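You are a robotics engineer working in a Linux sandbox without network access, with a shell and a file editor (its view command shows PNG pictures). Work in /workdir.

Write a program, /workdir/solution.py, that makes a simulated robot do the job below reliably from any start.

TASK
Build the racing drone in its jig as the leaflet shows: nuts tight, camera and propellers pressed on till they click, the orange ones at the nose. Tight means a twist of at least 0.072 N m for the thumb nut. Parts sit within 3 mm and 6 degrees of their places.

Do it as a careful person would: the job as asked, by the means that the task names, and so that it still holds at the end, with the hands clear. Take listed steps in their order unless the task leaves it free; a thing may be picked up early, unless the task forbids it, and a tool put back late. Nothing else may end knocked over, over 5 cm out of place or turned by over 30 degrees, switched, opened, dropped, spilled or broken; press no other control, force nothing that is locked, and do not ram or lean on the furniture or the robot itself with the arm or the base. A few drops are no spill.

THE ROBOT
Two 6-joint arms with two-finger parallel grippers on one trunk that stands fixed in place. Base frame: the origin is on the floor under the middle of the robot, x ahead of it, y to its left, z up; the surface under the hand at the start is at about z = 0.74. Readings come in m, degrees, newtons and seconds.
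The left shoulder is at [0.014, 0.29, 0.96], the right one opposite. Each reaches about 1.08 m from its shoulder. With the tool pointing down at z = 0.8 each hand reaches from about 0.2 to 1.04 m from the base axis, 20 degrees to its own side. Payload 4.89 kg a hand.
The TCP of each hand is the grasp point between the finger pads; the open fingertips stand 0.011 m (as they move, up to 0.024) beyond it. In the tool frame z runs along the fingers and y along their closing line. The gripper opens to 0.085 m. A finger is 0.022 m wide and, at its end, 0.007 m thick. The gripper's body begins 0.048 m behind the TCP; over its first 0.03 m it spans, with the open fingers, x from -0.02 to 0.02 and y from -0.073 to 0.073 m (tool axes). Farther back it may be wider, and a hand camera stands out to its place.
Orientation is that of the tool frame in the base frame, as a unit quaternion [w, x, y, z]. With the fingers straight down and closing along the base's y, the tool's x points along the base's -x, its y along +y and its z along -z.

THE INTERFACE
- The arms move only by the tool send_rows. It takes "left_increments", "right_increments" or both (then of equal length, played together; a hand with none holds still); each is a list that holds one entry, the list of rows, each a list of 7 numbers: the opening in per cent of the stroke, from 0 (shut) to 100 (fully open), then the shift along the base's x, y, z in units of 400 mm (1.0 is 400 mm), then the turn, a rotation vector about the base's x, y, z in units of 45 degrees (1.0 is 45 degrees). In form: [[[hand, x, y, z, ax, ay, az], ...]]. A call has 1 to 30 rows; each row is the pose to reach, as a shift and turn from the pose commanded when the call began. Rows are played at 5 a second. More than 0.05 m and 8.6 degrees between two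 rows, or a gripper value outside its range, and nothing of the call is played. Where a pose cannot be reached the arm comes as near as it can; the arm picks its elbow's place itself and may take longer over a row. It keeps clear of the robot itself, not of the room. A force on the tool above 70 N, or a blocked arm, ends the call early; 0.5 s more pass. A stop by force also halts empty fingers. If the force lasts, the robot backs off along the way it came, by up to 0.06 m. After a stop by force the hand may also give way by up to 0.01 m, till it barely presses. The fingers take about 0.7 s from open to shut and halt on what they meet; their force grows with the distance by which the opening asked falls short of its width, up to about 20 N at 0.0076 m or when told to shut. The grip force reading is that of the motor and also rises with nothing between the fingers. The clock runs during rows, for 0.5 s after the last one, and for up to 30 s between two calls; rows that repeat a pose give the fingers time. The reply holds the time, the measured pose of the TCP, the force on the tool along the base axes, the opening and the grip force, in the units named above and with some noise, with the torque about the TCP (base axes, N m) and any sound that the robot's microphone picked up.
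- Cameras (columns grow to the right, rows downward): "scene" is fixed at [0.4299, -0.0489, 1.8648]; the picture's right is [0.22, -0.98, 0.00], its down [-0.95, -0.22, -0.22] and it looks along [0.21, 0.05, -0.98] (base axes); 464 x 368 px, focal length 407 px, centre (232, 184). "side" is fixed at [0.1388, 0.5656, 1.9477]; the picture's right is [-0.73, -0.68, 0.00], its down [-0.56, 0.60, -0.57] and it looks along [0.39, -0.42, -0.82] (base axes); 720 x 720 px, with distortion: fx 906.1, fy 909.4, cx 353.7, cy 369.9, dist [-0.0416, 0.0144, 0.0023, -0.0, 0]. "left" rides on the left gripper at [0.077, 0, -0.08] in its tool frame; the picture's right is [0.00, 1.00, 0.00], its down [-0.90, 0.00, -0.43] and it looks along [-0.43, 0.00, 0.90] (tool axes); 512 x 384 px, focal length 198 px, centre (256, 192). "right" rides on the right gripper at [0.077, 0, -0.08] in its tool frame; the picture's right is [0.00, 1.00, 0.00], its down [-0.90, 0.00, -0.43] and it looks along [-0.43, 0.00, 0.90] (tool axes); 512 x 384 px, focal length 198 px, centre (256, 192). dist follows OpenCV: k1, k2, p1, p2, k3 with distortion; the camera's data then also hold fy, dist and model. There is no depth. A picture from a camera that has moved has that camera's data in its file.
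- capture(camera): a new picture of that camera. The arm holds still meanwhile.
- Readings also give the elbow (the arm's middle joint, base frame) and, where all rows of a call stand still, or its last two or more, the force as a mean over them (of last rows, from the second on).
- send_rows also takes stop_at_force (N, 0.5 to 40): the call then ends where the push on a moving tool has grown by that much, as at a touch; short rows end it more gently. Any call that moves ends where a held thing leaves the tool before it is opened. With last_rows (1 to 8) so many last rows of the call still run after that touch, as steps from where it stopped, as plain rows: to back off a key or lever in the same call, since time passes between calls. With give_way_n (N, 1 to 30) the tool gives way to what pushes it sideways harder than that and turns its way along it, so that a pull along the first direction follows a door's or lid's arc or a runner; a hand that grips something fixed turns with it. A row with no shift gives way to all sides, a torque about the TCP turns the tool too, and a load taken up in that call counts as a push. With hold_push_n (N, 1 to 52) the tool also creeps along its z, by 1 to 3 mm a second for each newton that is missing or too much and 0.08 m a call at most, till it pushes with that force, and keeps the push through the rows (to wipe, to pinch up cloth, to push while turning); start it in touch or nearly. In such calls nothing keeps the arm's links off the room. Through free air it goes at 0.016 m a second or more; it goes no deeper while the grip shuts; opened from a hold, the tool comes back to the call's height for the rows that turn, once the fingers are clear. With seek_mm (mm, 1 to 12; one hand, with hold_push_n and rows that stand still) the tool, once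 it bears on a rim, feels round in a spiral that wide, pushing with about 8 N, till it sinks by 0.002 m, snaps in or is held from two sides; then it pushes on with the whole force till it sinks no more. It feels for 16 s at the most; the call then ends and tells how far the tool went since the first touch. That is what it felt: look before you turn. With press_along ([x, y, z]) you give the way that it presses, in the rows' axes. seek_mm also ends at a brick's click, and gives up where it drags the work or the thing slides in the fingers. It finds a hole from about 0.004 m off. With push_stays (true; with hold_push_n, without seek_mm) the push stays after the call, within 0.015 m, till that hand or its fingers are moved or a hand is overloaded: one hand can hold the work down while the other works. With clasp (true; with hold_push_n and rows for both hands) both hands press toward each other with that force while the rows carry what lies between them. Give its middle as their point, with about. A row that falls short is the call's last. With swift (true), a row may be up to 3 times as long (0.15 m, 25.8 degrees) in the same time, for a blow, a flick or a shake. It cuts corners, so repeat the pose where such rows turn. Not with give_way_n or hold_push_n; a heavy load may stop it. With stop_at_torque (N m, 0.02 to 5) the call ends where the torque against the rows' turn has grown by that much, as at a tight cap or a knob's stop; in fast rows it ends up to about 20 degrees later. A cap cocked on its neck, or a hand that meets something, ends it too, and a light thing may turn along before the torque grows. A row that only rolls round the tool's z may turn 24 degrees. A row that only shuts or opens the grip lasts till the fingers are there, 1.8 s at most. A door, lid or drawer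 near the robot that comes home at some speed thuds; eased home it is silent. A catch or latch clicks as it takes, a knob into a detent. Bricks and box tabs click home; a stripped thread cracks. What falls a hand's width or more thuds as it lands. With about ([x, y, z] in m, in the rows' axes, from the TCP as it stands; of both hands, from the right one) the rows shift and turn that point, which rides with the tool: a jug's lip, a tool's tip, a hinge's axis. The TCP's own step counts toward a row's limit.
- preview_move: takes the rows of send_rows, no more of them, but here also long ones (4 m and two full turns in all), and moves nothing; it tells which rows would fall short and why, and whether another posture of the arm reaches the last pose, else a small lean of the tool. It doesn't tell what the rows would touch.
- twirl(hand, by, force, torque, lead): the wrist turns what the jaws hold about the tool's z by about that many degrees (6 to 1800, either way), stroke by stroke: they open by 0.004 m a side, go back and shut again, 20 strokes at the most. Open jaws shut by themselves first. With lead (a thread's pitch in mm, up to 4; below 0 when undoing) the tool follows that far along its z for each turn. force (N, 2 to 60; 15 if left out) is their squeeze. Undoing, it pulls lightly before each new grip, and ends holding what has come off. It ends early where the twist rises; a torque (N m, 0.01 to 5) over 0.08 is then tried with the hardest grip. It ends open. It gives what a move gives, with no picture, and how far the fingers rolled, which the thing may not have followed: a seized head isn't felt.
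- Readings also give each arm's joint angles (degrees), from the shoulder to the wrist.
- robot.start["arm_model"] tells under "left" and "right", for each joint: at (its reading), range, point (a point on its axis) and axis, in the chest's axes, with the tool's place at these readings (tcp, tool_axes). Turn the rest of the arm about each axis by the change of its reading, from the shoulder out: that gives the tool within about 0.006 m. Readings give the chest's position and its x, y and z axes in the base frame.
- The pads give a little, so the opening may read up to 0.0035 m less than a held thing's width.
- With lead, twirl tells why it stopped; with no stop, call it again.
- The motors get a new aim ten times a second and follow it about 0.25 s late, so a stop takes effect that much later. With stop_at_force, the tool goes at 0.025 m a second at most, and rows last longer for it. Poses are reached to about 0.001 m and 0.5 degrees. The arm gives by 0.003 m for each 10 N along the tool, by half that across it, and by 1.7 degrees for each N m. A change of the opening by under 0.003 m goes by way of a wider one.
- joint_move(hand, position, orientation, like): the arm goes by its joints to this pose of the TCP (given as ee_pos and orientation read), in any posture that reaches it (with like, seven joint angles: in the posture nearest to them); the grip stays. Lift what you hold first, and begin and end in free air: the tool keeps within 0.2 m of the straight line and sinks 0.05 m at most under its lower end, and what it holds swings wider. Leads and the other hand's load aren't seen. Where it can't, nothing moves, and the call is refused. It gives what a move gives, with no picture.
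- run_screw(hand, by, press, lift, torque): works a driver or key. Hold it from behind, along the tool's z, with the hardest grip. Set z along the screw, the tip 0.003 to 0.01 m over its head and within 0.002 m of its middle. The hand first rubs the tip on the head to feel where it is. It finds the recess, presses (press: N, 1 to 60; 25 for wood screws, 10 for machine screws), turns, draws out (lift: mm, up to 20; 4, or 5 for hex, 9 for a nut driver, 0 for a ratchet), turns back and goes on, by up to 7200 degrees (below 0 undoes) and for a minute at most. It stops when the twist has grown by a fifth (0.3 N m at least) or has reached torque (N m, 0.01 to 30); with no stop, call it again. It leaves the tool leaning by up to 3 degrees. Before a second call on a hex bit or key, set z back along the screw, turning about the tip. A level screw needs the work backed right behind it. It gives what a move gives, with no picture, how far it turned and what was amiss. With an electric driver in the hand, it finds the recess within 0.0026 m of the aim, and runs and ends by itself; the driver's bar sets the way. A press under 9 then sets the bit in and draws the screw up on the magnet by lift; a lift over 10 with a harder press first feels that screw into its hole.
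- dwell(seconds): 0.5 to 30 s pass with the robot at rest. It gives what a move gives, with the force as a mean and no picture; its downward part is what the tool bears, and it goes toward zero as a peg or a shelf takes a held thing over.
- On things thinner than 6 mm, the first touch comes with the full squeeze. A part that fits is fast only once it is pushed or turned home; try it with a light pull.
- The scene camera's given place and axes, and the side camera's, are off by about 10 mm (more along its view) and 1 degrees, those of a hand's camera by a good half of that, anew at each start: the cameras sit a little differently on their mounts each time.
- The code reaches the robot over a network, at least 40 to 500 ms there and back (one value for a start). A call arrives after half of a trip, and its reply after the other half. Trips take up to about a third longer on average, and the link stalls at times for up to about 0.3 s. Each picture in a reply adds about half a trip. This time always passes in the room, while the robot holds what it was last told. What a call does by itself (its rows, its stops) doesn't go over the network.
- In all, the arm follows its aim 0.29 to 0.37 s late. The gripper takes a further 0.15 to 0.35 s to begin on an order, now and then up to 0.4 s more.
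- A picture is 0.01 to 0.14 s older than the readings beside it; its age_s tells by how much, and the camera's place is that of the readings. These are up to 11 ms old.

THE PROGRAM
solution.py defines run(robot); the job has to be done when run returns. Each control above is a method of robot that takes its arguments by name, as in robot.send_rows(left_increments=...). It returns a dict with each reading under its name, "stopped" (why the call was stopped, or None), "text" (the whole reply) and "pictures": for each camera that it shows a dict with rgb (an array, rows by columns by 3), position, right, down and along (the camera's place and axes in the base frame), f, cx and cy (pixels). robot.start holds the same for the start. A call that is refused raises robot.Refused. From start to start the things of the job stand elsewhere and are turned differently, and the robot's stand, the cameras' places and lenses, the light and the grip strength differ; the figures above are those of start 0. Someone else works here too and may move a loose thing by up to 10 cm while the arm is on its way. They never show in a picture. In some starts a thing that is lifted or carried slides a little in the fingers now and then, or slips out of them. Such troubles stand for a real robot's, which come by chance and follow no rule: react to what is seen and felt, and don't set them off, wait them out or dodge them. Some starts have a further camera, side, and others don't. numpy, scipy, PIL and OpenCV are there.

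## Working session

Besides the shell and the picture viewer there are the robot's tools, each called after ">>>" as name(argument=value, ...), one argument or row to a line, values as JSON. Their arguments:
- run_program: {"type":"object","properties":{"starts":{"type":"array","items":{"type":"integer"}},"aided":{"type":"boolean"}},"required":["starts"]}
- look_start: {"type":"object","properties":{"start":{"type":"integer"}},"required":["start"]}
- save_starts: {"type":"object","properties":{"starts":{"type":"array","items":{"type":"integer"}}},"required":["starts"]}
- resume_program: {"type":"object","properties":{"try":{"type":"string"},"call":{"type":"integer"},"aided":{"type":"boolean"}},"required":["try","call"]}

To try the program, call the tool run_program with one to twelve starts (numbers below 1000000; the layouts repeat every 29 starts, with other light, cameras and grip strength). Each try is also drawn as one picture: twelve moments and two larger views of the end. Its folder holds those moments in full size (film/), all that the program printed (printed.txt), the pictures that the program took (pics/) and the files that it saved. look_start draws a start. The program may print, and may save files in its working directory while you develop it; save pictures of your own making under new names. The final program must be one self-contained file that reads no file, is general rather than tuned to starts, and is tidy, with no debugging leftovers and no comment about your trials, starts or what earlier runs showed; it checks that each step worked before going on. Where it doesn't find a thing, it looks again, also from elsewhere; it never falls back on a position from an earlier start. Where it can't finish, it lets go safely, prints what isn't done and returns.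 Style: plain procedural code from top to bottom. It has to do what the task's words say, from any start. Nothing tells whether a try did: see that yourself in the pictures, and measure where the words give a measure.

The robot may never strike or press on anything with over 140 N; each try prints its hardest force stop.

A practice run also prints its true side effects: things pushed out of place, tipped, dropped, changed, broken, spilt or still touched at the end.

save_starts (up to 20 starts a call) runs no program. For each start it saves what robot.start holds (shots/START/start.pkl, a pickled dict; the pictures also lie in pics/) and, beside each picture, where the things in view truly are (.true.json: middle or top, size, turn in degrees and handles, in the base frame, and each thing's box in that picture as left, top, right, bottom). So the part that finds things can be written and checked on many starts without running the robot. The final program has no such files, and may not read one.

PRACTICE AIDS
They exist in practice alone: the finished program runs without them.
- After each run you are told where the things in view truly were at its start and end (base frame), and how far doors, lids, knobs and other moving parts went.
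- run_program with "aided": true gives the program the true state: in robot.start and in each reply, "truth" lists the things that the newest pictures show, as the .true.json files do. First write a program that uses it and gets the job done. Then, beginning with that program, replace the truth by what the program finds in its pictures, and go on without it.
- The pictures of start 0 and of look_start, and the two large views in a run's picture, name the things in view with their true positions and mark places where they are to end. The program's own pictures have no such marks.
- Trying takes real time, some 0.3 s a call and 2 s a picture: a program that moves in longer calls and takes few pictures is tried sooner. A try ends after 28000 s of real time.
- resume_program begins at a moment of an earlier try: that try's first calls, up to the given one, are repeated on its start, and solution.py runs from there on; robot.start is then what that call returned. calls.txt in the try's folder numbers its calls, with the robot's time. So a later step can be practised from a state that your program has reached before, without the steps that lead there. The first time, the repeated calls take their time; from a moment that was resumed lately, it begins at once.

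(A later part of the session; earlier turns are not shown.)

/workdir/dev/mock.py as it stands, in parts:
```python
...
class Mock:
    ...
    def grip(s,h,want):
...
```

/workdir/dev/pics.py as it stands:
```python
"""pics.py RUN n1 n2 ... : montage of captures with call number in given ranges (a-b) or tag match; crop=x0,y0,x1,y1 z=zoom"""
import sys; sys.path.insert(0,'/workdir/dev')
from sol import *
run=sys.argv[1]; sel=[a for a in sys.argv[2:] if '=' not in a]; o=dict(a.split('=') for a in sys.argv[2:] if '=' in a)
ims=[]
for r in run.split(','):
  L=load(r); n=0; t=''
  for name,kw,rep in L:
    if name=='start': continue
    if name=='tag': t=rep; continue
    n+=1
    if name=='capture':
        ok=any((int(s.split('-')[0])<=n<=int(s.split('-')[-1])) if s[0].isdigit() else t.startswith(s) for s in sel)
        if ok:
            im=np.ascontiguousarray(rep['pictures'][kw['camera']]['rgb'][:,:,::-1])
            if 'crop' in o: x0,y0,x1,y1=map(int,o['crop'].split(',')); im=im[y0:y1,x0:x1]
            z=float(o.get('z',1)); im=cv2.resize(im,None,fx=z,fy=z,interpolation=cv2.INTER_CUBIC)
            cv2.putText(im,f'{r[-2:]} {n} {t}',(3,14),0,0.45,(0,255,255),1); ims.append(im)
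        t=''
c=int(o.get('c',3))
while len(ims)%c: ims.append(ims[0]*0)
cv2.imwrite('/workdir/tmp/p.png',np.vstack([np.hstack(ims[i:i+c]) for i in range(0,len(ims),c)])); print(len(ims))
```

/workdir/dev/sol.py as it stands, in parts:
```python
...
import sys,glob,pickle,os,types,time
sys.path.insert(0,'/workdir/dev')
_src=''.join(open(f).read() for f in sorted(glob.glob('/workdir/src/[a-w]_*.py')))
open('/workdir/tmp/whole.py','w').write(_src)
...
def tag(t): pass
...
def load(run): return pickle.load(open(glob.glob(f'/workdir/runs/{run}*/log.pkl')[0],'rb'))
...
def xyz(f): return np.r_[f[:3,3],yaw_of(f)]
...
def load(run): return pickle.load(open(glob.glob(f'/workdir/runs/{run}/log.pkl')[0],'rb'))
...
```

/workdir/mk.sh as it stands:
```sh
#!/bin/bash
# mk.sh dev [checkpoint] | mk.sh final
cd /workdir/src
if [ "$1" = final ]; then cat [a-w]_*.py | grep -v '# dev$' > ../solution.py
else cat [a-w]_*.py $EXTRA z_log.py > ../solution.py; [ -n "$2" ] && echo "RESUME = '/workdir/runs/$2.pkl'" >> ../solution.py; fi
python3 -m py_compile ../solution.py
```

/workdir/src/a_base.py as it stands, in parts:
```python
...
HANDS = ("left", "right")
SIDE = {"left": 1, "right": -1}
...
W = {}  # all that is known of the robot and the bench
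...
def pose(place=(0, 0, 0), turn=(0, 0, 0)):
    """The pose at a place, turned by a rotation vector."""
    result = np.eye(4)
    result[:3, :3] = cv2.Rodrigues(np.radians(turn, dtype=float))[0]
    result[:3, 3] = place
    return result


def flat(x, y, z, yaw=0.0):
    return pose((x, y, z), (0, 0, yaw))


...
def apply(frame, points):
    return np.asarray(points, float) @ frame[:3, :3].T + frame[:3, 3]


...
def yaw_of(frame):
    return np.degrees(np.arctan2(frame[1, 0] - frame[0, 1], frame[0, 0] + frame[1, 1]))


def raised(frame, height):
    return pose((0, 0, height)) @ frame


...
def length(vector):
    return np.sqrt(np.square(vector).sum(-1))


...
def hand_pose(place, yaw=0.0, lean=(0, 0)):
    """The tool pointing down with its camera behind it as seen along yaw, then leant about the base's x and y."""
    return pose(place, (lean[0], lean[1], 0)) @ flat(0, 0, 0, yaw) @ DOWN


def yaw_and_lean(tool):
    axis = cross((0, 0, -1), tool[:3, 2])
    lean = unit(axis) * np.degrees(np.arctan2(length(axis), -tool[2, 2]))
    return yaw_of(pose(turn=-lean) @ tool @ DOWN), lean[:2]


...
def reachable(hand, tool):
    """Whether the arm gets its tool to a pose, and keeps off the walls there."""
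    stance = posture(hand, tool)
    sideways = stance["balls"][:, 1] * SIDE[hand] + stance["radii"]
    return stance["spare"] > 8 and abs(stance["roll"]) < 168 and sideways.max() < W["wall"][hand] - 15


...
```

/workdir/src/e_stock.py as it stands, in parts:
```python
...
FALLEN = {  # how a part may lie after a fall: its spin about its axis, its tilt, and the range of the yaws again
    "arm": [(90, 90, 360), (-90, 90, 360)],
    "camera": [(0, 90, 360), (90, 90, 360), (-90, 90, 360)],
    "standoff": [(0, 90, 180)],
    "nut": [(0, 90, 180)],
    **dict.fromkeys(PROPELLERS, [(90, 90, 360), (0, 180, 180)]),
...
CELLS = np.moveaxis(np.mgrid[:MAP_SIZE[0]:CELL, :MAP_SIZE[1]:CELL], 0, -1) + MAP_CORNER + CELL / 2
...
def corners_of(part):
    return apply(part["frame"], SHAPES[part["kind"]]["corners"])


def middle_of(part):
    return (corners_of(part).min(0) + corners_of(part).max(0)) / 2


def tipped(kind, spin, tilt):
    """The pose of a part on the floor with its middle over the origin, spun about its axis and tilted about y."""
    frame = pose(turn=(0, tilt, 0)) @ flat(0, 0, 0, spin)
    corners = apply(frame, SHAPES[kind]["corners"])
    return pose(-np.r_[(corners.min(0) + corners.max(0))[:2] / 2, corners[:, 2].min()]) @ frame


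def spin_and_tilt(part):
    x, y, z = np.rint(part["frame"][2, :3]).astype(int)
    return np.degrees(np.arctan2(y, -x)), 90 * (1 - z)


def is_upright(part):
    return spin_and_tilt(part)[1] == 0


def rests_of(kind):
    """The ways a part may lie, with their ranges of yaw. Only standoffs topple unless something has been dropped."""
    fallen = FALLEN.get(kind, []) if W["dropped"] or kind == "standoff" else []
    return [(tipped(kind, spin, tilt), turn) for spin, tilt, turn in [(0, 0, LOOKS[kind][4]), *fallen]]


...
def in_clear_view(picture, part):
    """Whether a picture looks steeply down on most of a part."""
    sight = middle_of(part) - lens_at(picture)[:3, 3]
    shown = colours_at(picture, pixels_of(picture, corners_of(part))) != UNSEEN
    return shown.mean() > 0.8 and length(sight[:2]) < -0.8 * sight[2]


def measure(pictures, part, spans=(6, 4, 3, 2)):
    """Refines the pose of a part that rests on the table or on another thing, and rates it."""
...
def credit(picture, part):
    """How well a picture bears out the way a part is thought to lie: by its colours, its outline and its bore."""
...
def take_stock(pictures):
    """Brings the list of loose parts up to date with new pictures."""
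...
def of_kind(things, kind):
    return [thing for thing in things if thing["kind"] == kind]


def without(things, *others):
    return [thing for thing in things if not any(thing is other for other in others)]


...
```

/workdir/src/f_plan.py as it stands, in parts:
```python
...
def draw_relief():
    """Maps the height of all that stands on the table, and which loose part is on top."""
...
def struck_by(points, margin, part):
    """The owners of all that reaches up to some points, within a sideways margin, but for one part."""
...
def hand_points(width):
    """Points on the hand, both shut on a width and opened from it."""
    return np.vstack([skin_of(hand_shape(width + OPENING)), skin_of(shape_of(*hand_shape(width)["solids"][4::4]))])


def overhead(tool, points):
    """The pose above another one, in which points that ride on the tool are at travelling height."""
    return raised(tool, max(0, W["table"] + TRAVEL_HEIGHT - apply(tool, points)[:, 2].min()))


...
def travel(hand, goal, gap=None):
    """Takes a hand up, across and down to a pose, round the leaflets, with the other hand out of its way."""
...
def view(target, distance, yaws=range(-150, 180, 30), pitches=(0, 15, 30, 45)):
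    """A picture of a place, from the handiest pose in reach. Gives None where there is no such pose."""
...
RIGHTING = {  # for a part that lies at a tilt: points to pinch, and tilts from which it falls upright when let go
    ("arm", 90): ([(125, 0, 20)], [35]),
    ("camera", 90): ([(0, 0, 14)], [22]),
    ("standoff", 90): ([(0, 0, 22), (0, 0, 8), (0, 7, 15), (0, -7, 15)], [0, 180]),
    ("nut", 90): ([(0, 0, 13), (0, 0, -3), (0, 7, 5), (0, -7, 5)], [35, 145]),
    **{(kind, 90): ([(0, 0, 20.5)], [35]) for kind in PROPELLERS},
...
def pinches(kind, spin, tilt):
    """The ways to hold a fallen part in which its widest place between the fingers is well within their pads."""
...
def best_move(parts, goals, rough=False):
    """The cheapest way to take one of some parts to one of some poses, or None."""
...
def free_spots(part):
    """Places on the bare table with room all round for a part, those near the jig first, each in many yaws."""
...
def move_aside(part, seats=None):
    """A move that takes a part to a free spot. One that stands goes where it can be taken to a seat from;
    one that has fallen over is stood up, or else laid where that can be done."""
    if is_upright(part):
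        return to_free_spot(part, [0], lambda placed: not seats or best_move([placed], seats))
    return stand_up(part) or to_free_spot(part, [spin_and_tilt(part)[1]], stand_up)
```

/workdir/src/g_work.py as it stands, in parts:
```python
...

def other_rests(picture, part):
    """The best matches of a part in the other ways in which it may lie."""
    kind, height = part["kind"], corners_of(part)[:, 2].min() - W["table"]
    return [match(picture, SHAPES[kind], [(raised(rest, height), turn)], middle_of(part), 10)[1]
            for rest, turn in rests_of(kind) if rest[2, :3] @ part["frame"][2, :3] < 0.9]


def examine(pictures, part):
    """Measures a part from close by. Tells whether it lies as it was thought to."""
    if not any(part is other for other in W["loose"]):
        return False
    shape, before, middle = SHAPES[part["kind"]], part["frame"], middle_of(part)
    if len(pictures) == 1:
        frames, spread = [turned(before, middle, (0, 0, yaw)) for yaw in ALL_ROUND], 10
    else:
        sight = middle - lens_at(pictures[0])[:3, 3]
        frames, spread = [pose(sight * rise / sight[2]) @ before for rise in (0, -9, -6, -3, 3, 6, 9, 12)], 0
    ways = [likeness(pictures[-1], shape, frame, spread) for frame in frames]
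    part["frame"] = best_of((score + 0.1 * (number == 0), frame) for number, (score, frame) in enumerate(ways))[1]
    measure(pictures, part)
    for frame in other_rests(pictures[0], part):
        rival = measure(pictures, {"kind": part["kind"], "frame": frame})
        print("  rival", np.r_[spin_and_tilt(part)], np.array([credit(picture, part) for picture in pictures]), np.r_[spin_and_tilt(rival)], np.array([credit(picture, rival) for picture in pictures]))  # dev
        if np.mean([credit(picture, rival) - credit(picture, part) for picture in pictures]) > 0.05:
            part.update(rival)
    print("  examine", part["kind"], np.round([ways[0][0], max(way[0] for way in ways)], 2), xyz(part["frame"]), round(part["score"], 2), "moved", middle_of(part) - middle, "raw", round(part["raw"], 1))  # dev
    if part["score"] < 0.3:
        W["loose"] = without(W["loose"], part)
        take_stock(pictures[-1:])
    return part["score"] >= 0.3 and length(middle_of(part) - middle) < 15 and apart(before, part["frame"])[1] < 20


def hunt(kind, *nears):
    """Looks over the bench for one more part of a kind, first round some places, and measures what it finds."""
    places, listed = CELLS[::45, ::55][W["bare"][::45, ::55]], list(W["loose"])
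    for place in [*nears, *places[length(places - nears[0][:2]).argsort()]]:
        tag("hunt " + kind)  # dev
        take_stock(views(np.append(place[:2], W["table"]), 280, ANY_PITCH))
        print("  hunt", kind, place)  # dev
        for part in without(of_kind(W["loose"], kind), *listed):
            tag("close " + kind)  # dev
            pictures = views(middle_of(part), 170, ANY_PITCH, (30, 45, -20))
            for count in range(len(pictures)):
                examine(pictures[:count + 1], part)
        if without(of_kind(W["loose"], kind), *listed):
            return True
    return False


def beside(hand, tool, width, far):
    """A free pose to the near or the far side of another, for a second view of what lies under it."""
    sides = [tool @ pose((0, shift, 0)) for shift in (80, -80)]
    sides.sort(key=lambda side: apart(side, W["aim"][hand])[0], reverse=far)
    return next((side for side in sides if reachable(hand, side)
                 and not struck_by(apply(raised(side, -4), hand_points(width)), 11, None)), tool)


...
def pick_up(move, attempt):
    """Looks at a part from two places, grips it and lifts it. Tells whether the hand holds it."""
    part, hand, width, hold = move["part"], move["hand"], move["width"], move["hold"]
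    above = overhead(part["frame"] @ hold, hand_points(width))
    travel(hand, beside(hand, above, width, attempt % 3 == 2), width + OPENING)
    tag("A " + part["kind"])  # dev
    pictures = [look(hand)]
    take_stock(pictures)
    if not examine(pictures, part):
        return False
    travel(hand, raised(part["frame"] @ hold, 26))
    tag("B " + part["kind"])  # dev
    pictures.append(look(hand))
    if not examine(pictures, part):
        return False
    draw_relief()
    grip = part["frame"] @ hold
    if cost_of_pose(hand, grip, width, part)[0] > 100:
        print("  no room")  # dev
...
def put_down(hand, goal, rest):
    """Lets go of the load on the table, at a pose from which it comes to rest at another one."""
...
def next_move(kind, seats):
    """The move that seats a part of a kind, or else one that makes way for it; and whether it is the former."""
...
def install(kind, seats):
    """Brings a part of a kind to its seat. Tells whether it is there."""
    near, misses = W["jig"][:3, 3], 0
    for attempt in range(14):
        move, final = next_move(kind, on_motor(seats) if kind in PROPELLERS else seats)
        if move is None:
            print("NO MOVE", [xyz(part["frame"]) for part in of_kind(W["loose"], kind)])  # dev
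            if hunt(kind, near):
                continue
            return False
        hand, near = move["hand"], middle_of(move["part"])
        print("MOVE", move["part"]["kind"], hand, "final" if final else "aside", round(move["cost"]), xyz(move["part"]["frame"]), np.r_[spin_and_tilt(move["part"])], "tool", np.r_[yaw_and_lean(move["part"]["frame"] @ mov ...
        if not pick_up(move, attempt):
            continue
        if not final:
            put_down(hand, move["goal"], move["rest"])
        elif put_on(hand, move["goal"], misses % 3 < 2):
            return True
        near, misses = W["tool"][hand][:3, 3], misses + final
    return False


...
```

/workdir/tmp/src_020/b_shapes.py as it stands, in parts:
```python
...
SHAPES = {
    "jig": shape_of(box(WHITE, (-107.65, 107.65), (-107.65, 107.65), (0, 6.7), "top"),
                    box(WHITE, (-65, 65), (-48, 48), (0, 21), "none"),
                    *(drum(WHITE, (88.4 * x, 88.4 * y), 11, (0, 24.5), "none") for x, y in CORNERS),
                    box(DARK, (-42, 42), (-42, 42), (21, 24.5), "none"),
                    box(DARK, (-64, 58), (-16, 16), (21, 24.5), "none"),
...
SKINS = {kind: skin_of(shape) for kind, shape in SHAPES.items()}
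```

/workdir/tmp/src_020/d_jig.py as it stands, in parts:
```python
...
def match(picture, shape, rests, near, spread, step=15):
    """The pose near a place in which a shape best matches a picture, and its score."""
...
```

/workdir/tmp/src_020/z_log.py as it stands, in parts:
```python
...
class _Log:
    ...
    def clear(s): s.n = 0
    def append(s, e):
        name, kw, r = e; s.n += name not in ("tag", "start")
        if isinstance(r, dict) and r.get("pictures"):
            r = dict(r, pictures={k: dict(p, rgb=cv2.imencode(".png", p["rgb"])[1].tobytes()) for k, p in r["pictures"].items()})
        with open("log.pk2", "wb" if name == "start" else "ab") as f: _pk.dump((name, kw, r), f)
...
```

```bash
cd /workdir && cat > dev/ed.py <<'EOF'
def sub(path, old, new, n=1):
    s=open(path).read(); assert s.count(old)==n,(path,old,s.count(old)); open(path,'w').write(s.replace(old,new))
def between(path, first, last, new):
    s=open(path).read(); a=s.index(first); b=s.index(last,a) if last else len(s); open(path,'w').write(s[:a]+new+s[b:])
A,B,C,D,E,F,G=('/workdir/src/'+n for n in ('a_base.py','b_shapes.py','c_sight.py','d_jig.py','e_stock.py','f_plan.py','g_work.py'))
EOF
python3 - <<'EOF'
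import sys; sys.path.insert(0,'/workdir/dev')
from ed import *
between(G,'def hunt(kind, *nears):','def beside(','''def inspect(part):
    """Measures a part anew, from two places close by."""
    pictures = []
    for pitches in ((0, 15, 30), (30, 45)):
        tag("close " + part["kind"])  # dev
        if picture := view(middle_of(part), 170, pitches=pitches):
            pictures.append(picture)
            examine(pictures, part)


def hunt(kind, *nears):
    """Looks over the bench for one more part of a kind, first round some places. Tells whether it found one."""
    places, listed = CELLS[::45, ::55][W["bare"][::45, ::55]], list(W["loose"])
    for place in [*nears, *places[length(places - nears[0][:2]).argsort()]]:
        tag("hunt " + kind)  # dev
        if picture := view(np.append(place[:2], W["table"]), 280):
            take_stock([picture])
        print("  hunt", kind, place, [(xyz(part["frame"]), spin_and_tilt(part), part["score"]) for part in without(of_kind(W["loose"], kind), *listed)])  # dev
        if without(of_kind(W["loose"], kind), *listed):
            return True
    return False


''')
sub(G,'''            if hunt(kind, near):
                continue
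''','''            for part in of_kind(W["loose"], kind):
                inspect(part)
            if next_move(kind, seats)[0] or hunt(kind, near):
                continue
''')
EOF
cat > dev/t38.py <<'EOF'
"""planner: how often a fallen part can be righted, over random places"""
import sys; sys.path.insert(0,'/workdir/dev')
from sol import *
rng=np.random.default_rng(0)
for k,t in RIGHTING:
    for spin,tilt,_ in FALLEN[k]:
        if tilt==t: 
            P=pinches(k,float(spin),t); print(k,spin,t,len(P),sorted({w for _,w,_ in P}),sorted({round(c) for c,_,_ in P}))
for run in sys.argv[1:]:
    K,Q=pickle.load(open(f'/workdir/tmp/F{run}.pkl','rb')); W.clear(); W.update(K); W['bench']=np.kron(W['bench'],np.ones((4,4))).astype(np.float32); W['dropped']=True
    W['aim']={h:hand_pose((420,330*SIDE[h],1030)) for h in HANDS}
    L=list(W['loose'])
    for p in L:
        for spin,tilt,_ in FALLEN.get(p['kind'],[])[:2]:
            for _ in range(10):
                q={'kind':p['kind'],'score':.9,'frame':flat(*(middle_of(p)[:2]+rng.normal(0,20,2)),W['table'],yaw_of(p['frame'])+rng.normal(0,20) if p['kind'] not in('nut','standoff') else rng.uniform(0,360))@tipped(p['kind'],spin,tilt)}
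                W['loose']=without(L,p)+[q]; draw_relief()
                if not struck_by(apply(raised(q['frame'],1),SKINS[q['kind']]),0,q): break
            t=time.time(); m=move_aside(q)
            print(run,q['kind'],spin,tilt,xyz(q['frame']).round(),'NONE' if m is None else (m['hand'],round(m['cost']),m['width'],'direct' if m['rest'][2,2]>.9 else 'shift',np.round(np.degrees(np.arccos([-(q['frame']@m['hold'])[2,2],-(m['goal']@m['hold'])[2,2]]).clip(0))).tolist(),len(m['in the way'])),round(time.time()-t,1))
EOF
python3 dev/t38.py 019_start125 020_start3 2>&1 | sed 's/np.float64//g' | cut -c1-150
```

```text
arm 90 90 8 [26] [0, 14, 17, 58, 67, 72, 84]
arm -90 90 8 [26] [0, 14, 17, 58, 67, 72, 84]
camera 0 90 44 [18, 24] [0, 14, 17, 29, 34, 43, 50, 58, 67, 72, 84]
camera 90 90 44 [24, 27] [0, 14, 17, 29, 34, 43, 50, 58, 67, 72, 84]
camera -90 90 44 [24, 27] [0, 14, 17, 29, 34, 43, 50, 58, 67, 72, 84]
standoff 0 90 168 [12, 29] [0, 14, 17, 29, 34, 43, 50, 58, 67, 72, 84]
nut 0 90 168 [9, 15] [0, 14, 17, 29, 34, 43, 50, 58, 67, 72, 84]
orange propeller 90 90 28 [15, 17] [0, 14, 17, 29, 34, 43, 50, 58, 67, 72, 84]
teal propeller 90 90 28 [15, 17] [0, 14, 17, 29, 34, 43, 50, 58, 67, 72, 84]
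orange propeller 0 180 22 [15] [0, 14, 17, 29, 34, 43, 50, 58, 67, 72, 84]
teal propeller 0 180 22 [15] [0, 14, 17, 29, 34, 43, 50, 58, 67, 72, 84]
019_start125 arm 90 90 [924. 477. 755. -83.] ('left', 4, 26, 'direct', [0.0, 55.0], 0) 0.2
019_start125 arm -90 90 [934. 313. 755.  91.] ('left', 4, 26, 'direct', [0.0, 55.0], 0) 0.2
019_start125 arm 90 90 [ 906.   40.  755. -165.] NONE 0.4
019_start125 arm -90 90 [727.  43. 755. -11.] ('left', 30, 26, 'direct', [0.0, 55.0], 0) 0.3
019_start125 arm 90 90 [569. -60. 755. 147.] ('left', 9, 26, 'direct', [0.0, 55.0], 0) 0.2
019_start125 arm -90 90 [460.  51. 755. -29.] ('left', 30, 26, 'direct', [0.0, 55.0], 0) 0.3
019_start125 arm 90 90 [581.  86. 755. 144.] ('left', 8, 26, 'direct', [0.0, 55.0], 0) 0.2
019_start125 arm -90 90 [465. 218. 755. -58.] ('left', 8, 26, 'direct', [0.0, 55.0], 0) 0.2
019_start125 camera 0 90 [786. 249. 749.  61.] ('left', 26, 18, 'direct', [12.0, 56.0], 0) 0.4
019_start125 camera 90 90 [780. 257. 749. 143.] ('left', 26, 27, 'direct', [12.0, 56.0], 0) 0.4
019_start125 orange propeller 90 90 [ 674. -286.  748. -176.] ('right', 6, 15, 'direct', [0.0, 55.0], 0) 0.2
019_start125 orange propeller 0 180 [ 650. -284.  757.    0.] ('right', 91, 15, 'direct', [60.0, 60.0], 0) 0.4
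019_start125 orange propeller 90 90 [ 613. -248.  748. -171.] ('right', 6, 15, 'direct', [0.0, 55.0], 0) 0.2
019_start125 orange propeller 0 180 [ 579. -227.  757.    0.] ('right', 92, 15, 'direct', [60.0, 60.0], 0) 0.3
019_start125 teal propeller 90 90 [ 723. -264.  748. -179.] ('right', 6, 15, 'direct', [0.0, 55.0], 0) 0.2
019_start125 teal propeller 0 180 [ 763. -287.  757.    0.] ('right', 241, 15, 'direct', [60.0, 60.0], 1) 0.2
019_start125 teal propeller 90 90 [ 794. -281.  748. -145.] ('right', 13, 15, 'direct', [0.0, 55.0], 0) 0.2
019_start125 teal propeller 0 180 [ 788. -244.  757.    0.] ('right', 241, 15, 'direct', [60.0, 60.0], 1) 0.3
019_start125 standoff 0 90 [ 990. -234.  746.  131.] ('right', 39, 29, 'shift', [24.0, 24.0], 0) 4.0
019_start125 standoff 0 90 [ 423. -190.  746.  -26.] ('right', 51, 12, 'direct', [36.0, 54.0], 0) 1.6
019_start125 standoff 0 90 [ 611. -124.  746.  180.] ('right', 48, 12, 'direct', [36.0, 54.0], 0) 1.1
019_start125 standoff 0 90 [ 917. -288.  746.  -77.] ('right', 5, 29, 'shift', [0.0, 0.0], 0) 5.4
019_start125 nut 0 90 [ 810. -486.  747. -104.] ('right', 22, 15, 'direct', [12.0, 43.0], 0) 0.8
019_start125 nut 0 90 [ 848. -406.  747.  -98.] ('right', 10, 15, 'direct', [0.0, 55.0], 0) 0.6
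019_start125 nut 0 90 [1015. -294.  747.    5.] ('right', 34, 15, 'direct', [24.0, 31.0], 0) 0.5
019_start125 nut 0 90 [ 793. -374.  747.  -15.] ('right', 21, 15, 'direct', [12.0, 43.0], 0) 0.6
020_start3 arm 90 90 [791. 556. 755. -54.] ('left', 5, 26, 'direct', [0.0, 55.0], 0) 0.2
020_start3 arm -90 90 [831. 361. 755.  95.] ('left', 4, 26, 'direct', [0.0, 55.0], 0) 0.2
020_start3 arm 90 90 [887. 455. 755.  -8.] NONE 0.2
020_start3 arm -90 90 [1005.  402.  755.  150.] ('left', 6, 26, 'direct', [0.0, 55.0], 0) 0.2
020_start3 arm 90 90 [704. 318. 755. -22.] ('left', 6, 26, 'direct', [0.0, 55.0], 0) 0.2
020_start3 arm -90 90 [ 854.  298.  755. -155.] ('left', 8, 26, 'direct', [0.0, 55.0], 0) 0.2
020_start3 arm 90 90 [545. 334. 755. -99.] ('left', 3, 26, 'direct', [0.0, 55.0], 0) 0.2
020_start3 arm -90 90 [507. 206. 755.  81.] ('left', 3, 26, 'direct', [0.0, 55.0], 0) 0.2
020_start3 camera 0 90 [838. 390. 749. -84.] ('left', 22, 18, 'direct', [12.0, 56.0], 0) 0.3
020_start3 camera 90 90 [850. 363. 749. -38.] ('left', 20, 27, 'direct', [12.0, 56.0], 0) 0.3
020_start3 orange propeller 90 90 [ 630. -220.  748.  155.] ('right', 7, 15, 'direct', [0.0, 55.0], 0) 0.3
020_start3 orange propeller 0 180 [ 616. -191.  757.    0.] ('right', 91, 15, 'direct', [60.0, 60.0], 0) 0.4
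020_start3 orange propeller 90 90 [ 561. -203.  748. -170.] ('right', 6, 15, 'direct', [0.0, 55.0], 0) 0.2
020_start3 orange propeller 0 180 [ 561. -171.  757.    0.] ('right', 88, 15, 'direct', [60.0, 60.0], 0) 0.5
020_start3 teal propeller 90 90 [ 718. -195.  748.  176.] ('right', 157, 15, 'direct', [0.0, 55.0], 1) 0.5
020_start3 teal propeller 0 180 [ 701. -185.  757.    0.] ('right', 6, 15, 'shift', [0.0, 0.0], 0) 1.3
020_start3 teal propeller 90 90 [ 740. -294.  748. -176.] ('right', 6, 15, 'direct', [0.0, 55.0], 0) 0.2
020_start3 teal propeller 0 180 [ 731. -226.  757.    0.] ('right', 93, 15, 'direct', [60.0, 60.0], 0) 0.4
020_start3 standoff 0 90 [ 640. -115.  746.  -20.] ('right', 53, 12, 'direct', [36.0, 54.0], 0) 1.5
020_start3 standoff 0 90 [ 593. -284.  746.   21.] ('right', 55, 12, 'direct', [36.0, 54.0], 0) 1.3
020_start3 standoff 0 90 [ 662. -375.  746.  176.] ('right', 198, 12, 'direct', [36.0, 54.0], 1) 0.8
020_start3 standoff 0 90 [ 689. -451.  746.  111.] ('right', 49, 12, 'direct', [36.0, 54.0], 0) 0.6
020_start3 nut 0 90 [ 854. -192.  747.  -43.] ('right', 28, 9, 'shift', [0.0, 0.0], 0) 4.7
020_start3 nut 0 90 [ 743. -479.  747.   -2.] ('right', 35, 9, 'shift', [24.0, 24.0], 0) 3.0
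020_start3 nut 0 90 [ 783. -314.  747.  -43.] ('right', 9, 15, 'direct', [0.0, 55.0], 0) 0.6
020_start3 nut 0 90 [ 853. -352.  747.  -15.] ('right', 21, 15, 'direct', [12.0, 43.0], 0) 0.6
```

```bash
cd /workdir && cat > src/x11.py <<'EOF'


import random as _rnd
def build():
    _rnd.seed(int(W["jig"][0, 3] * 1000))
    jobs = [("nut", 0, 78), ("nut", 0, 84), ("orange propeller", 90, 66), ("teal propeller", 90, 66), ("orange propeller", 0, 120), ("teal propeller", 0, 120),
            ("camera", 0, 65), ("camera", _rnd.choice((90, -90)), 65), ("arm", 90, 70), ("arm", -90, 70), ("standoff", 0, 50)]
    for kind, spin, tilt in jobs:
        draw_relief()
        move = None
        for part in sorted([p for p in of_kind(W["loose"], kind) if is_upright(p)], key=lambda p: _rnd.random()):
            spots = sum(free_spots(part), []); _rnd.shuffle(spots)
            for k in range(0, len(spots), 4):
                move = move or best_move([part], [raised(s @ tipped(kind, spin, tilt), 3) for s in spots[k:k + 4]], rough=True)
                if move and move["in the way"]: move = None
            if move: break
        print("JOB", kind, spin, tilt, move is not None)
        if not move or not pick_up(move, 0): continue
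        put_down(move["hand"], move["goal"], move["goal"])
        if not W["loose"][-1]["frame"] is move["goal"]: continue
        laid = W["loose"].pop(); W["dropped"] = True
        others = list(W["loose"])
        if not hunt(kind, middle_of(laid)): print("RESULT not found"); continue
        story = []
        for attempt in range(6):
            mine = [p for p in of_kind(W["loose"], kind) if not any(length(middle_of(p) - middle_of(o)) < 10 for o in of_kind(others, kind))]
            if not mine:
                if not hunt(kind, middle_of(laid)): story.append("lost"); break
                continue
            part = mine[0]; story.append(tuple(int(v) for v in spin_and_tilt(part)))
            if is_upright(part):
                inspect(part)
                if is_upright(part) and any(part is p for p in W["loose"]): story.append("UP"); break
                continue
            draw_relief(); move = move_aside(part)
            if not move: story.append("no move"); inspect(part); continue
            print("MOVE", kind, move["hand"], round(move["cost"]), move["width"], xyz(part["frame"]), np.r_[yaw_and_lean(part["frame"] @ move["hold"])], "->", np.r_[yaw_and_lean(move["goal"] @ move["hold"])], len(move["in the way"]))
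            if pick_up(move, attempt):
                put_down(move["hand"], move["goal"], move["rest"]); story.append("moved"); laid = W["loose"][-1]
            else: story.append("no pick")
        print("RESULT", kind, spin, tilt, story)
EOF
EXTRA=x11.py ./mk.sh dev
```

```text
(no output)
```

>>> run_program(
  starts=[3,9],
)

```text
start 3: the program ran to its end; ended at 786 s after 437 calls; force stops 0; side effects: none; picture: runs/021_start3/film.png
truly, at the start (base frame, m): motor arm middle [0.516, 0.255, 0.757], turned 157.0 degrees; motor arm middle [0.954, 0.408, 0.757], turned -95.0 degrees; motor arm middle [0.817, 0.463, 0.757], turned -146.0 degrees; motor arm middle [0.782, 0.26, 0.757], turned -67.0 degrees; speed controller middle [0.511, 0.132, 0.744], turned -16.0 degrees; flight controller middle [0.592, 0.386, 0.744], turned -90.0 degrees; standoff middle [0.673, -0.431, 0.755], turned -105.0 degrees; standoff middle [0.649, -0.35, 0.765], turned 12.0 degrees; standoff middle [0.653, -0.104, 0.746], turned -174.0 degrees; standoff middle [0.6, -0.244, 0.755], turned -18.0 degrees; top plate middle [0.637, -0.334, 0.745], turned -90.0 degrees; push-on propeller middle [0.533, -0.194, 0.748], turned 79.0 degrees; push-on propeller middle [0.694, -0.193, 0.748], turned -102.0 degrees; push-on propeller middle [0.637, -0.197, 0.748], turned -87.0 degrees; push-on propeller middle [0.747, -0.247, 0.748], turned -84.0 degrees; thumb nut middle [0.862, -0.232, 0.745], turned -23.0 degrees
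truly, at the end (base frame, m): motor arm middle [0.669, 0.225, 0.757], turned 118.0 degrees; motor arm middle [0.954, 0.408, 0.757], turned -95.0 degrees; motor arm middle [0.398, 0.171, 0.757], turned -24.0 degrees; motor arm middle [0.782, 0.26, 0.757], turned -67.0 degrees; speed controller middle [0.511, 0.132, 0.744], turned -16.0 degrees; flight controller middle [0.592, 0.386, 0.744], turned -90.0 degrees; standoff middle [0.673, -0.431, 0.755], turned -105.0 degrees; standoff middle [0.513, -0.002, 0.755], turned 23.0 degrees; standoff middle [0.653, -0.104, 0.746], turned -174.0 degrees; standoff middle [0.6, -0.244, 0.755], turned -18.0 degrees; top plate middle [0.637, -0.334, 0.745], turned -90.0 degrees; push-on propeller middle [0.382, 0.019, 0.748], turned 57.0 degrees; push-on propeller middle [0.435, -0.088, 0.748], turned -120.0 degrees; push-on propeller middle [0.637, -0.197, 0.748], turned -87.0 degrees; push-on propeller middle [0.747, -0.247, 0.748], turned -84.0 degrees; thumb nut middle [0.489, 0.0, 0.745], turned 10.0 degrees
MB 201 real 838 cpu 120 The drone is built.

start 9: the program ran to its end; ended at 769 s after 378 calls; force stops 0; side effects: none; picture: runs/021_start9/film.png
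truly, at the start (base frame, m): motor arm middle [0.854, 0.05, 0.757], turned 104.0 degrees; motor arm middle [0.913, 0.398, 0.757], turned 174.0 degrees; motor arm middle [0.527, 0.009, 0.757], turned 63.0 degrees; motor arm middle [0.502, 0.16, 0.757], turned 47.0 degrees; speed controller middle [0.727, 0.303, 0.744], turned -88.0 degrees; flight controller middle [0.795, 0.179, 0.744], turned 48.0 degrees; standoff middle [0.576, -0.112, 0.755], turned -87.0 degrees; standoff middle [0.88, -0.306, 0.765], turned -81.0 degrees; standoff middle [0.949, -0.248, 0.755], turned -164.0 degrees; standoff middle [0.481, -0.197, 0.755], turned -131.0 degrees; top plate middle [0.728, -0.456, 0.745], turned 8.0 degrees; push-on propeller middle [0.586, -0.256, 0.748], turned -86.0 degrees; push-on propeller middle [0.749, -0.263, 0.748], turned -98.0 degrees; push-on propeller middle [0.663, -0.281, 0.748], turned -93.0 degrees; push-on propeller middle [0.798, -0.251, 0.748], turned -90.0 degrees; thumb nut middle [0.766, -0.366, 0.745], turned 33.0 degrees
truly, at the end (base frame, m): motor arm middle [0.423, -0.113, 0.757], turned -55.0 degrees; motor arm middle [0.913, 0.398, 0.757], turned 174.0 degrees; motor arm middle [0.528, 0.008, 0.757], turned 63.0 degrees; motor arm middle [0.495, -0.348, 0.757], turned 55.0 degrees; speed controller middle [0.727, 0.303, 0.744], turned -88.0 degrees; flight controller middle [0.795, 0.179, 0.744], turned 48.0 degrees; standoff middle [0.576, -0.112, 0.755], turned -87.0 degrees; standoff middle [0.88, -0.306, 0.765], turned -81.0 degrees; standoff middle [0.528, -0.082, 0.755], turned -128.0 degrees; standoff middle [0.481, -0.197, 0.755], turned -131.0 degrees; top plate middle [0.728, -0.456, 0.745], turned 8.0 degrees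; push-on propeller middle [0.413, -0.272, 0.748], turned -146.0 degrees; push-on propeller middle [0.749, -0.263, 0.748], turned -98.0 degrees; push-on propeller middle [0.663, -0.281, 0.748], turned -93.0 degrees; push-on propeller middle [0.592, 0.129, 0.748], turned -123.0 degrees; thumb nut middle [0.569, -0.063, 0.745], turned -143.0 degrees
MB 197 real 785 cpu 111 The drone is built.
```

```bash
cd /workdir && for s in 3 9; do grep -E "^(JOB|RESULT|MOVE)|LOST|failed|put down|no room|Trace|Error" runs/021_start$s/out.txt | cut -c1-150 | sed 's/err \[.*gap/gap/'; done
```

```text
JOB nut 0 78 True
  #61 t=112.7 r=3 put down -1.6: gap 13.8 stopped in row 11 (right hand): FORCE
MOVE nut left 10 15 [454.14 -10.09 747.45  37.42] [-142.58   -0.      0.  ] -> [-150.     27.5   -47.63] 0
  #79 t=142.2 r=3 put down 0.4: gap 13.6 stopped in row 11 (left hand): FORCE
RESULT nut 0 78 [(0, 90), 'moved', (0, 0), 'UP']
JOB nut 0 84 True
  #103 t=202.9 r=4 put down -2.9: gap 13.9 stopped in row 13 (left hand): FORCE
MOVE nut left 11 15 [447.78 -48.62 747.45  31.69] [-148.31   -0.      0.  ] -> [-150.     27.5   -47.63] 0
  #126 t=243.4 r=4 put down 0.7: gap 13.9 stopped in row 10 (left hand): FORCE
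RESULT nut 0 84 [(0, 90), 'moved', (0, 0), 'UP']
JOB orange propeller 90 66 True
  #150 t=283.5 r=2 put down -0.8: gap 15.0 stopped in row 10 (right hand): FORCE
MOVE orange propeller right 9 15 [450.93 -93.45 748.07  63.46] [153.46   0.     0.  ] -> [150.   -27.5  -47.63] 0
  #168 t=314.6 r=2 put down 0.4: gap 14.6 stopped in row 11 (right hand): FORCE
RESULT orange propeller 90 66 [(90, 90), 'moved', (0, 0), 'UP']
JOB teal propeller 90 66 True
  #188 t=349.8 r=2 put down -1.1: gap 14.7 stopped in row 11 (right hand): FORCE
MOVE teal propeller right 14 15 [395.   167.55 748.07  62.08] [152.08   0.     0.  ] -> [150.   -27.5  -47.63] 0
  #209 t=386.1 r=3 put down -0.1: gap 14.8 stopped in row 11 (right hand): FORCE
RESULT teal propeller 90 66 [(90, 90), 'moved', (0, 0), 'UP']
JOB orange propeller 0 120 True
JOB teal propeller 0 120 True
JOB camera 0 65 True
  #234 t=435.1 r=4 put down -2.1: gap 19.1 stopped in row 13 (left hand): FORCE
MOVE camera left 23 18 [584.23 187.7  749.1  -92.96] [87.04 11.98 -0.62] -> [ 90. -56.   0.] 0
  #254 t=469.7 r=3 put down -0.2: gap 18.7 stopped in row 11 (left hand): FORCE
RESULT camera 0 65 [(0, 90), 'moved', (0, 0), 'UP']
JOB camera 90 65 True
  #275 t=509.8 r=4 put down -1.8: gap 27.9 stopped in row 13 (left hand): FORCE
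MOVE camera right 17 27 [395.02 -76.13 749.1  -90.86] [ -0.86  -0.18 -12.  ] -> [-30.   28.   48.5] 0
  #294 t=543.3 r=3 put down -0.0: gap 28.0 stopped in row 11 (right hand): FORCE
RESULT camera 90 65 [(90, 90), 'moved', (0, 0), 'UP']
JOB arm 90 70 True
  #317 t=583.5 r=2 put down -2.8: gap 27.8 stopped in row 12 (left hand): FORCE
MOVE arm left 8 26 [401.41 163.69 755.5  121.43] [-148.57   -0.      0.  ] -> [-150.     27.5   -47.63] 0
  #337 t=618.2 r=2 put down 2.0: gap 27.7 stopped in row 11 (left hand): FORCE
RESULT arm 90 70 [(90, 90), 'moved', (0, 0), 'UP']
JOB arm -90 70 True
  #362 t=659.6 r=3 put down -3.1: gap 28.0 stopped in row 13 (left hand): FORCE
MOVE arm left 8 26 [302.34 364.57 755.5  -26.95] [-116.95   -0.      0.  ] -> [-120.     47.63  -27.5 ] 0
  #383 t=694.1 r=2 put down 1.8: gap 27.6 stopped in row 9 (left hand): FORCE
RESULT arm -90 70 [(-90, 90), 'moved', (0, 0), 'UP']
JOB standoff 0 50 True
  #408 t=735.0 r=3 put down -2.4: gap 11.4 stopped in row 12 (right hand): FORCE
MOVE standoff right 52 12 [509.17 -75.73 745.82   0.58] [-179.42   -0.37   36.  ] -> [180.   0. -54.] 0
  #428 t=769.9 r=4 put down 0.7: gap 11.2 stopped in row 10 (right hand): FORCE
RESULT standoff 0 50 [(0, 90), 'moved', (0, 0), 'UP']
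JOB nut 0 78 True
  #61 t=119.6 r=3 put down -2.6: gap 13.7 stopped in row 13 (right hand): FORCE
MOVE nut right 6 15 [ 708.2  -183.87  747.45  119.88] [-60.12  -0.    -0.  ] -> [ 60.   -47.63  27.5 ] 0
  #81 t=153.1 r=3 put down 0.9: gap 13.5 stopped in row 11 (right hand): FORCE
RESULT nut 0 78 [(0, 90), 'moved', (0, 0), 'UP']
JOB nut 0 84 True
JOB orange propeller 90 66 True
  #102 t=204.0 r=3 put down -1.0: gap 14.7 stopped in row 12 (right hand): FORCE
MOVE orange propeller right 9 15 [ 419.52 -108.29  748.07   34.71] [124.71   0.     0.  ] -> [120.   -47.63 -27.5 ] 0
  #121 t=239.2 r=3 put down -0.1: gap 14.9 stopped in row 11 (right hand): FORCE
RESULT orange propeller 90 66 [(90, 90), 'moved', (0, 0), 'UP']
JOB teal propeller 90 66 True
  #141 t=278.1 r=3 put down -0.5: gap 14.8 stopped in row 11 (right hand): FORCE
MOVE teal propeller right 11 15 [ 418.83 -109.51  748.07    4.28] [94.28  0.    0.  ] -> [150.   -27.5  -47.63] 0
  #160 t=316.2 r=3 put down 1.9: gap 14.6 stopped in row 10 (right hand): FORCE
RESULT teal propeller 90 66 [(90, 90), 'moved', (0, 0), (0, 0), 'UP']
JOB orange propeller 0 120 False
JOB teal propeller 0 120 True
JOB camera 0 65 True
  #188 t=391.3 r=3 put down -1.9: gap 18.9 stopped in row 13 (left hand): FORCE
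MOVE camera left 24 18 [676.25 191.11 749.1  121.65] [-58.35 -10.22  -6.3 ] -> [-90.  56.  -0.] 0
  #206 t=426.7 r=4 put down -0.8: gap 18.8 stopped in row 11 (left hand): FORCE
RESULT camera 0 65 [(0, 90), 'moved', (0, 0), 'UP']
JOB camera -90 65 True
  #227 t=468.5 r=3 put down -0.4: gap 28.0 stopped in row 11 (left hand): FORCE
MOVE camera left 24 27 [416.2   52.03 749.1  -89.71] [-179.71   -0.06   12.  ] -> [-150.    28.   -48.5] 0
  #246 t=505.5 r=3 put down 0.5: gap 27.9 stopped in row 12 (left hand): FORCE
RESULT camera -90 65 [(-90, 90), 'moved', (0, 0), 'UP']
JOB arm 90 70 True
  #266 t=545.0 r=3 put down -3.0: gap 27.9 stopped in row 12 (left hand): FORCE
MOVE arm right 10 26 [ 408.59 -190.85  755.5    89.45] [179.45   0.     0.  ] -> [150.   -27.5  -47.63] 0
  #285 t=581.9 r=2 put down 2.6: gap 27.4 stopped in row 9 (right hand): FORCE
RESULT arm 90 70 [(90, 90), 'moved', (0, 0), 'UP']
JOB arm -90 70 True
  #308 t=631.1 r=3 put down -2.3: gap 28.3 stopped in row 12 (left hand): FORCE
MOVE arm left 8 26 [466.05 363.66 755.5  -57.85] [-147.85   -0.      0.  ] -> [-150.     27.5   -47.63] 0
  #328 t=668.9 r=2 put down 2.0: gap 27.6 stopped in row 9 (left hand): FORCE
RESULT arm -90 70 [(-90, 90), 'moved', (0, 0), 'UP']
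JOB standoff 0 50 True
  #349 t=710.7 r=3 put down -3.4: gap 11.3 stopped in row 13 (right hand): FORCE
MOVE standoff left 54 12 [559.49 -25.77 745.82  29.36] [-150.64  -17.65   31.38] -> [-150.     27.    -46.77] 0
  #368 t=748.2 r=3 put down 0.7: gap 11.3 stopped in row 10 (left hand): FORCE
RESULT standoff 0 50 [(0, 90), 'moved', (0, 0), 'UP']
```

```bash
cd /workdir && grep -A8 "propeller 0 120" runs/021_start3/out.txt runs/021_start9/out.txt | cut -c1-190; python3 dev/pics.py 021_start3 218-224 c=3; cp tmp/p.png tmp/a.png;  python3 dev/pics.py 021_start3,021_start9 left c=9 z=0.6 crop=126,40,386,300
```

```text
runs/021_start3/out.txt:JOB orange propeller 0 120 True
runs/021_start3/out.txt-  rival [0. 0.] [1.17] [90. 90.] [1.28]
runs/021_start3/out.txt-  rival [90. 90.] [1.28] [  0. 180.] [0.67]
runs/021_start3/out.txt-  examine orange propeller [0.22 0.22] [377.03  21.42 748.07  58.62] 0.54 moved [-0.87  0.13 -0.23] raw 0.0
runs/021_start3/out.txt:JOB teal propeller 0 120 True
runs/021_start3/out.txt-  rival [0. 0.] [1.17] [90. 90.] [1.31]
runs/021_start3/out.txt-  rival [90. 90.] [1.31] [  0. 180.] [0.65]
runs/021_start3/out.txt-  examine teal propeller [0.27 0.27] [429.29 -86.4  748.07  61.62] 0.58 moved [-1.42 -0.35 -0.23] raw 0.0
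runs/021_start3/out.txt-JOB camera 0 65 True
runs/021_start3/out.txt-  rival [0. 0.] [1.72] [ 0. 90.] [0.74]
runs/021_start3/out.txt-  rival [0. 0.] [1.72] [90. 90.] [1.2]
runs/021_start3/out.txt-  rival [0. 0.] [1.72] [-90.  90.] [1.11]
runs/021_start3/out.txt-  examine camera [0.86 0.86] [ 822.37  350.84  740.   -100.13] 0.86 moved [ 0.43 -0.11  0.  ] raw 0.0
--
runs/021_start9/out.txt:JOB orange propeller 0 120 False
runs/021_start9/out.txt:JOB teal propeller 0 120 True
runs/021_start9/out.txt-  rival [0. 0.] [1.15] [90. 90.] [1.31]
runs/021_start9/out.txt-  rival [90. 90.] [1.31] [  0. 180.] [0.64]
runs/021_start9/out.txt-  examine teal propeller [0.29 0.29] [585.99 131.04 748.07  58.62] 0.53 moved [-1.43 -0.55 -0.23] raw 0.0
runs/021_start9/out.txt-JOB camera 0 65 True
runs/021_start9/out.txt-  rival [0. 0.] [1.77] [ 0. 90.] [0.76]
runs/021_start9/out.txt-  rival [0. 0.] [1.77] [90. 90.] [1.05]
runs/021_start9/out.txt-  rival [0. 0.] [1.77] [-90.  90.] [1.19]
runs/021_start9/out.txt-  examine camera [0.86 0.86] [811.65 271.18 740.    55.48] 0.88 moved [-0.01 -0.26  0.  ] raw 0.0
3
36
```

View /workdir/tmp/a.png

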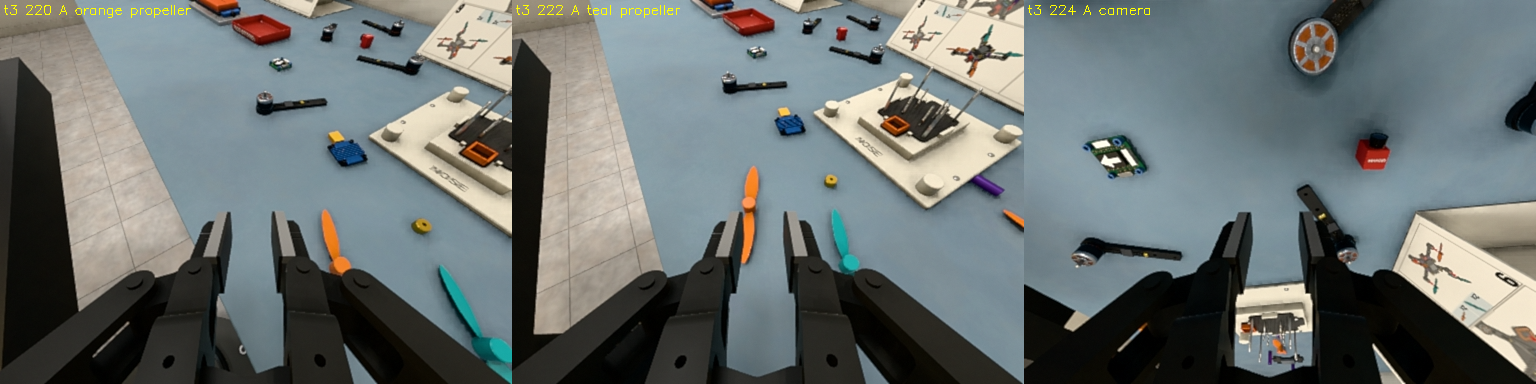

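```bash
cd /workdir && python3 - <<'EOF'
import sys; sys.path.insert(0,'/workdir/dev')
from ed import *
between(G,'def other_rests(','def examine(','''def reconsider(pictures, part):
    """Takes a part to lie in another way, if the pictures that show it clearly bear that out better."""
    kind, clear = part["kind"], [picture for picture in pictures if in_clear_view(picture, part)]
    floor, middle, upward = corners_of(part)[:, 2].min() - W["table"], middle_of(part), part["frame"][2, :3]
    for rest, turn in rests_of(kind):
        if clear and rest[2, :3] @ upward < 0.9:
            frame = match(clear[0], SHAPES[kind], [(raised(rest, floor), turn)], middle, 10)[1]
            rival = measure(pictures, {"kind": kind, "frame": frame})
            print("  rival", np.r_[spin_and_tilt(part)], np.array([credit(picture, part) for picture in clear]), np.r_[spin_and_tilt(rival)], np.array([credit(picture, rival) for picture in clear]))  # dev
            if np.mean([credit(picture, rival) - credit(picture, part) for picture in clear]) > 0.05:
                part.update(rival)


''')
between(G,'''    measure(pictures, part)
    for frame in other_rests''','''    print("  examine"''','''    reconsider(pictures, measure(pictures, part))
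''')
between(G,'def inspect(','def hunt(','''def inspect(part):
    """Measures a part anew, from two places close by. Tells whether it lies as it was thought to."""
    pictures, same = [], True
    for pitches in ((0, 15, 30), (30, 45)):
        tag("close " + part["kind"])  # dev
        if picture := view(middle_of(part), 170, pitches=pitches):
            pictures.append(picture)
            same &= examine(pictures, part)
    return same


''')
sub(G,'''def beside(hand''','''def drawn_back(hand, grip, height):
    """The pose at a height over a grip from which the fingers point at it, or else the one right above it."""
    back = grip @ pose((0, 0, height / grip[2, 2]))
    return back if reachable(hand, back) else raised(grip, height)


def beside(hand''')
sub(G,'''    above = overhead(part["frame"] @ hold, hand_points(width))
''','''    if not is_upright(part) and not inspect(part):
        return False
    above = overhead(drawn_back(hand, part["frame"] @ hold, 50), hand_points(width))
''')
sub(G,'travel(hand, raised(part["frame"] @ hold, 26))','travel(hand, drawn_back(hand, part["frame"] @ hold, 26))')
EOF
sed -i 's/    jobs = \[.*/    jobs = [("orange propeller", 0, 120), ("teal propeller", 0, 120), ("orange propeller", 0, 120), ("teal propeller", 0, 120), ("nut", 0, 84), ("standoff", 0, 50),/; s/^            ("camera", 0, 65), ("camera".*/            ("camera", 0, 65)]/' src/x11.py; EXTRA=x11.py ./mk.sh dev; grep -h rival runs/021*/out.txt | awk '{print}' | sed 's/[][]/ /g' | awk '{n=NF; if(n==7) d=$7-$4; else d=($8+$9-$4-$5)/2; if (d>-0.25) print $0, d}' | head -60
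```

```text
  rival  0. 0.   1.17   90. 90.   1.28  0.11
  rival  0. 0.   1.17   90. 90.   1.31  0.14
  rival   0. 90.   1.43   -90.  90.   1.27  -0.16
  rival   0. 90.   1.43 1.35   0. 0.   1.06 1.25  -0.235
  rival   0. 90.   1.43 1.35   -90.  90.   1.28 1.18  -0.16
  rival  0. 0.   0.02   90. 90.   0.22  0.2
  rival  90. 90.   0.22     0. 180.   0.08  -0.14
  rival  0. 0.   1.15   90. 90.   1.31  0.16
  rival   0. 90.   1.53   90. 90.   1.29  -0.24
  rival   0. 90.   1.51 1.53   90. 90.   1.3  1.31  -0.215
  rival  90. 90.   1.45   0. 0.   1.26  -0.19
```

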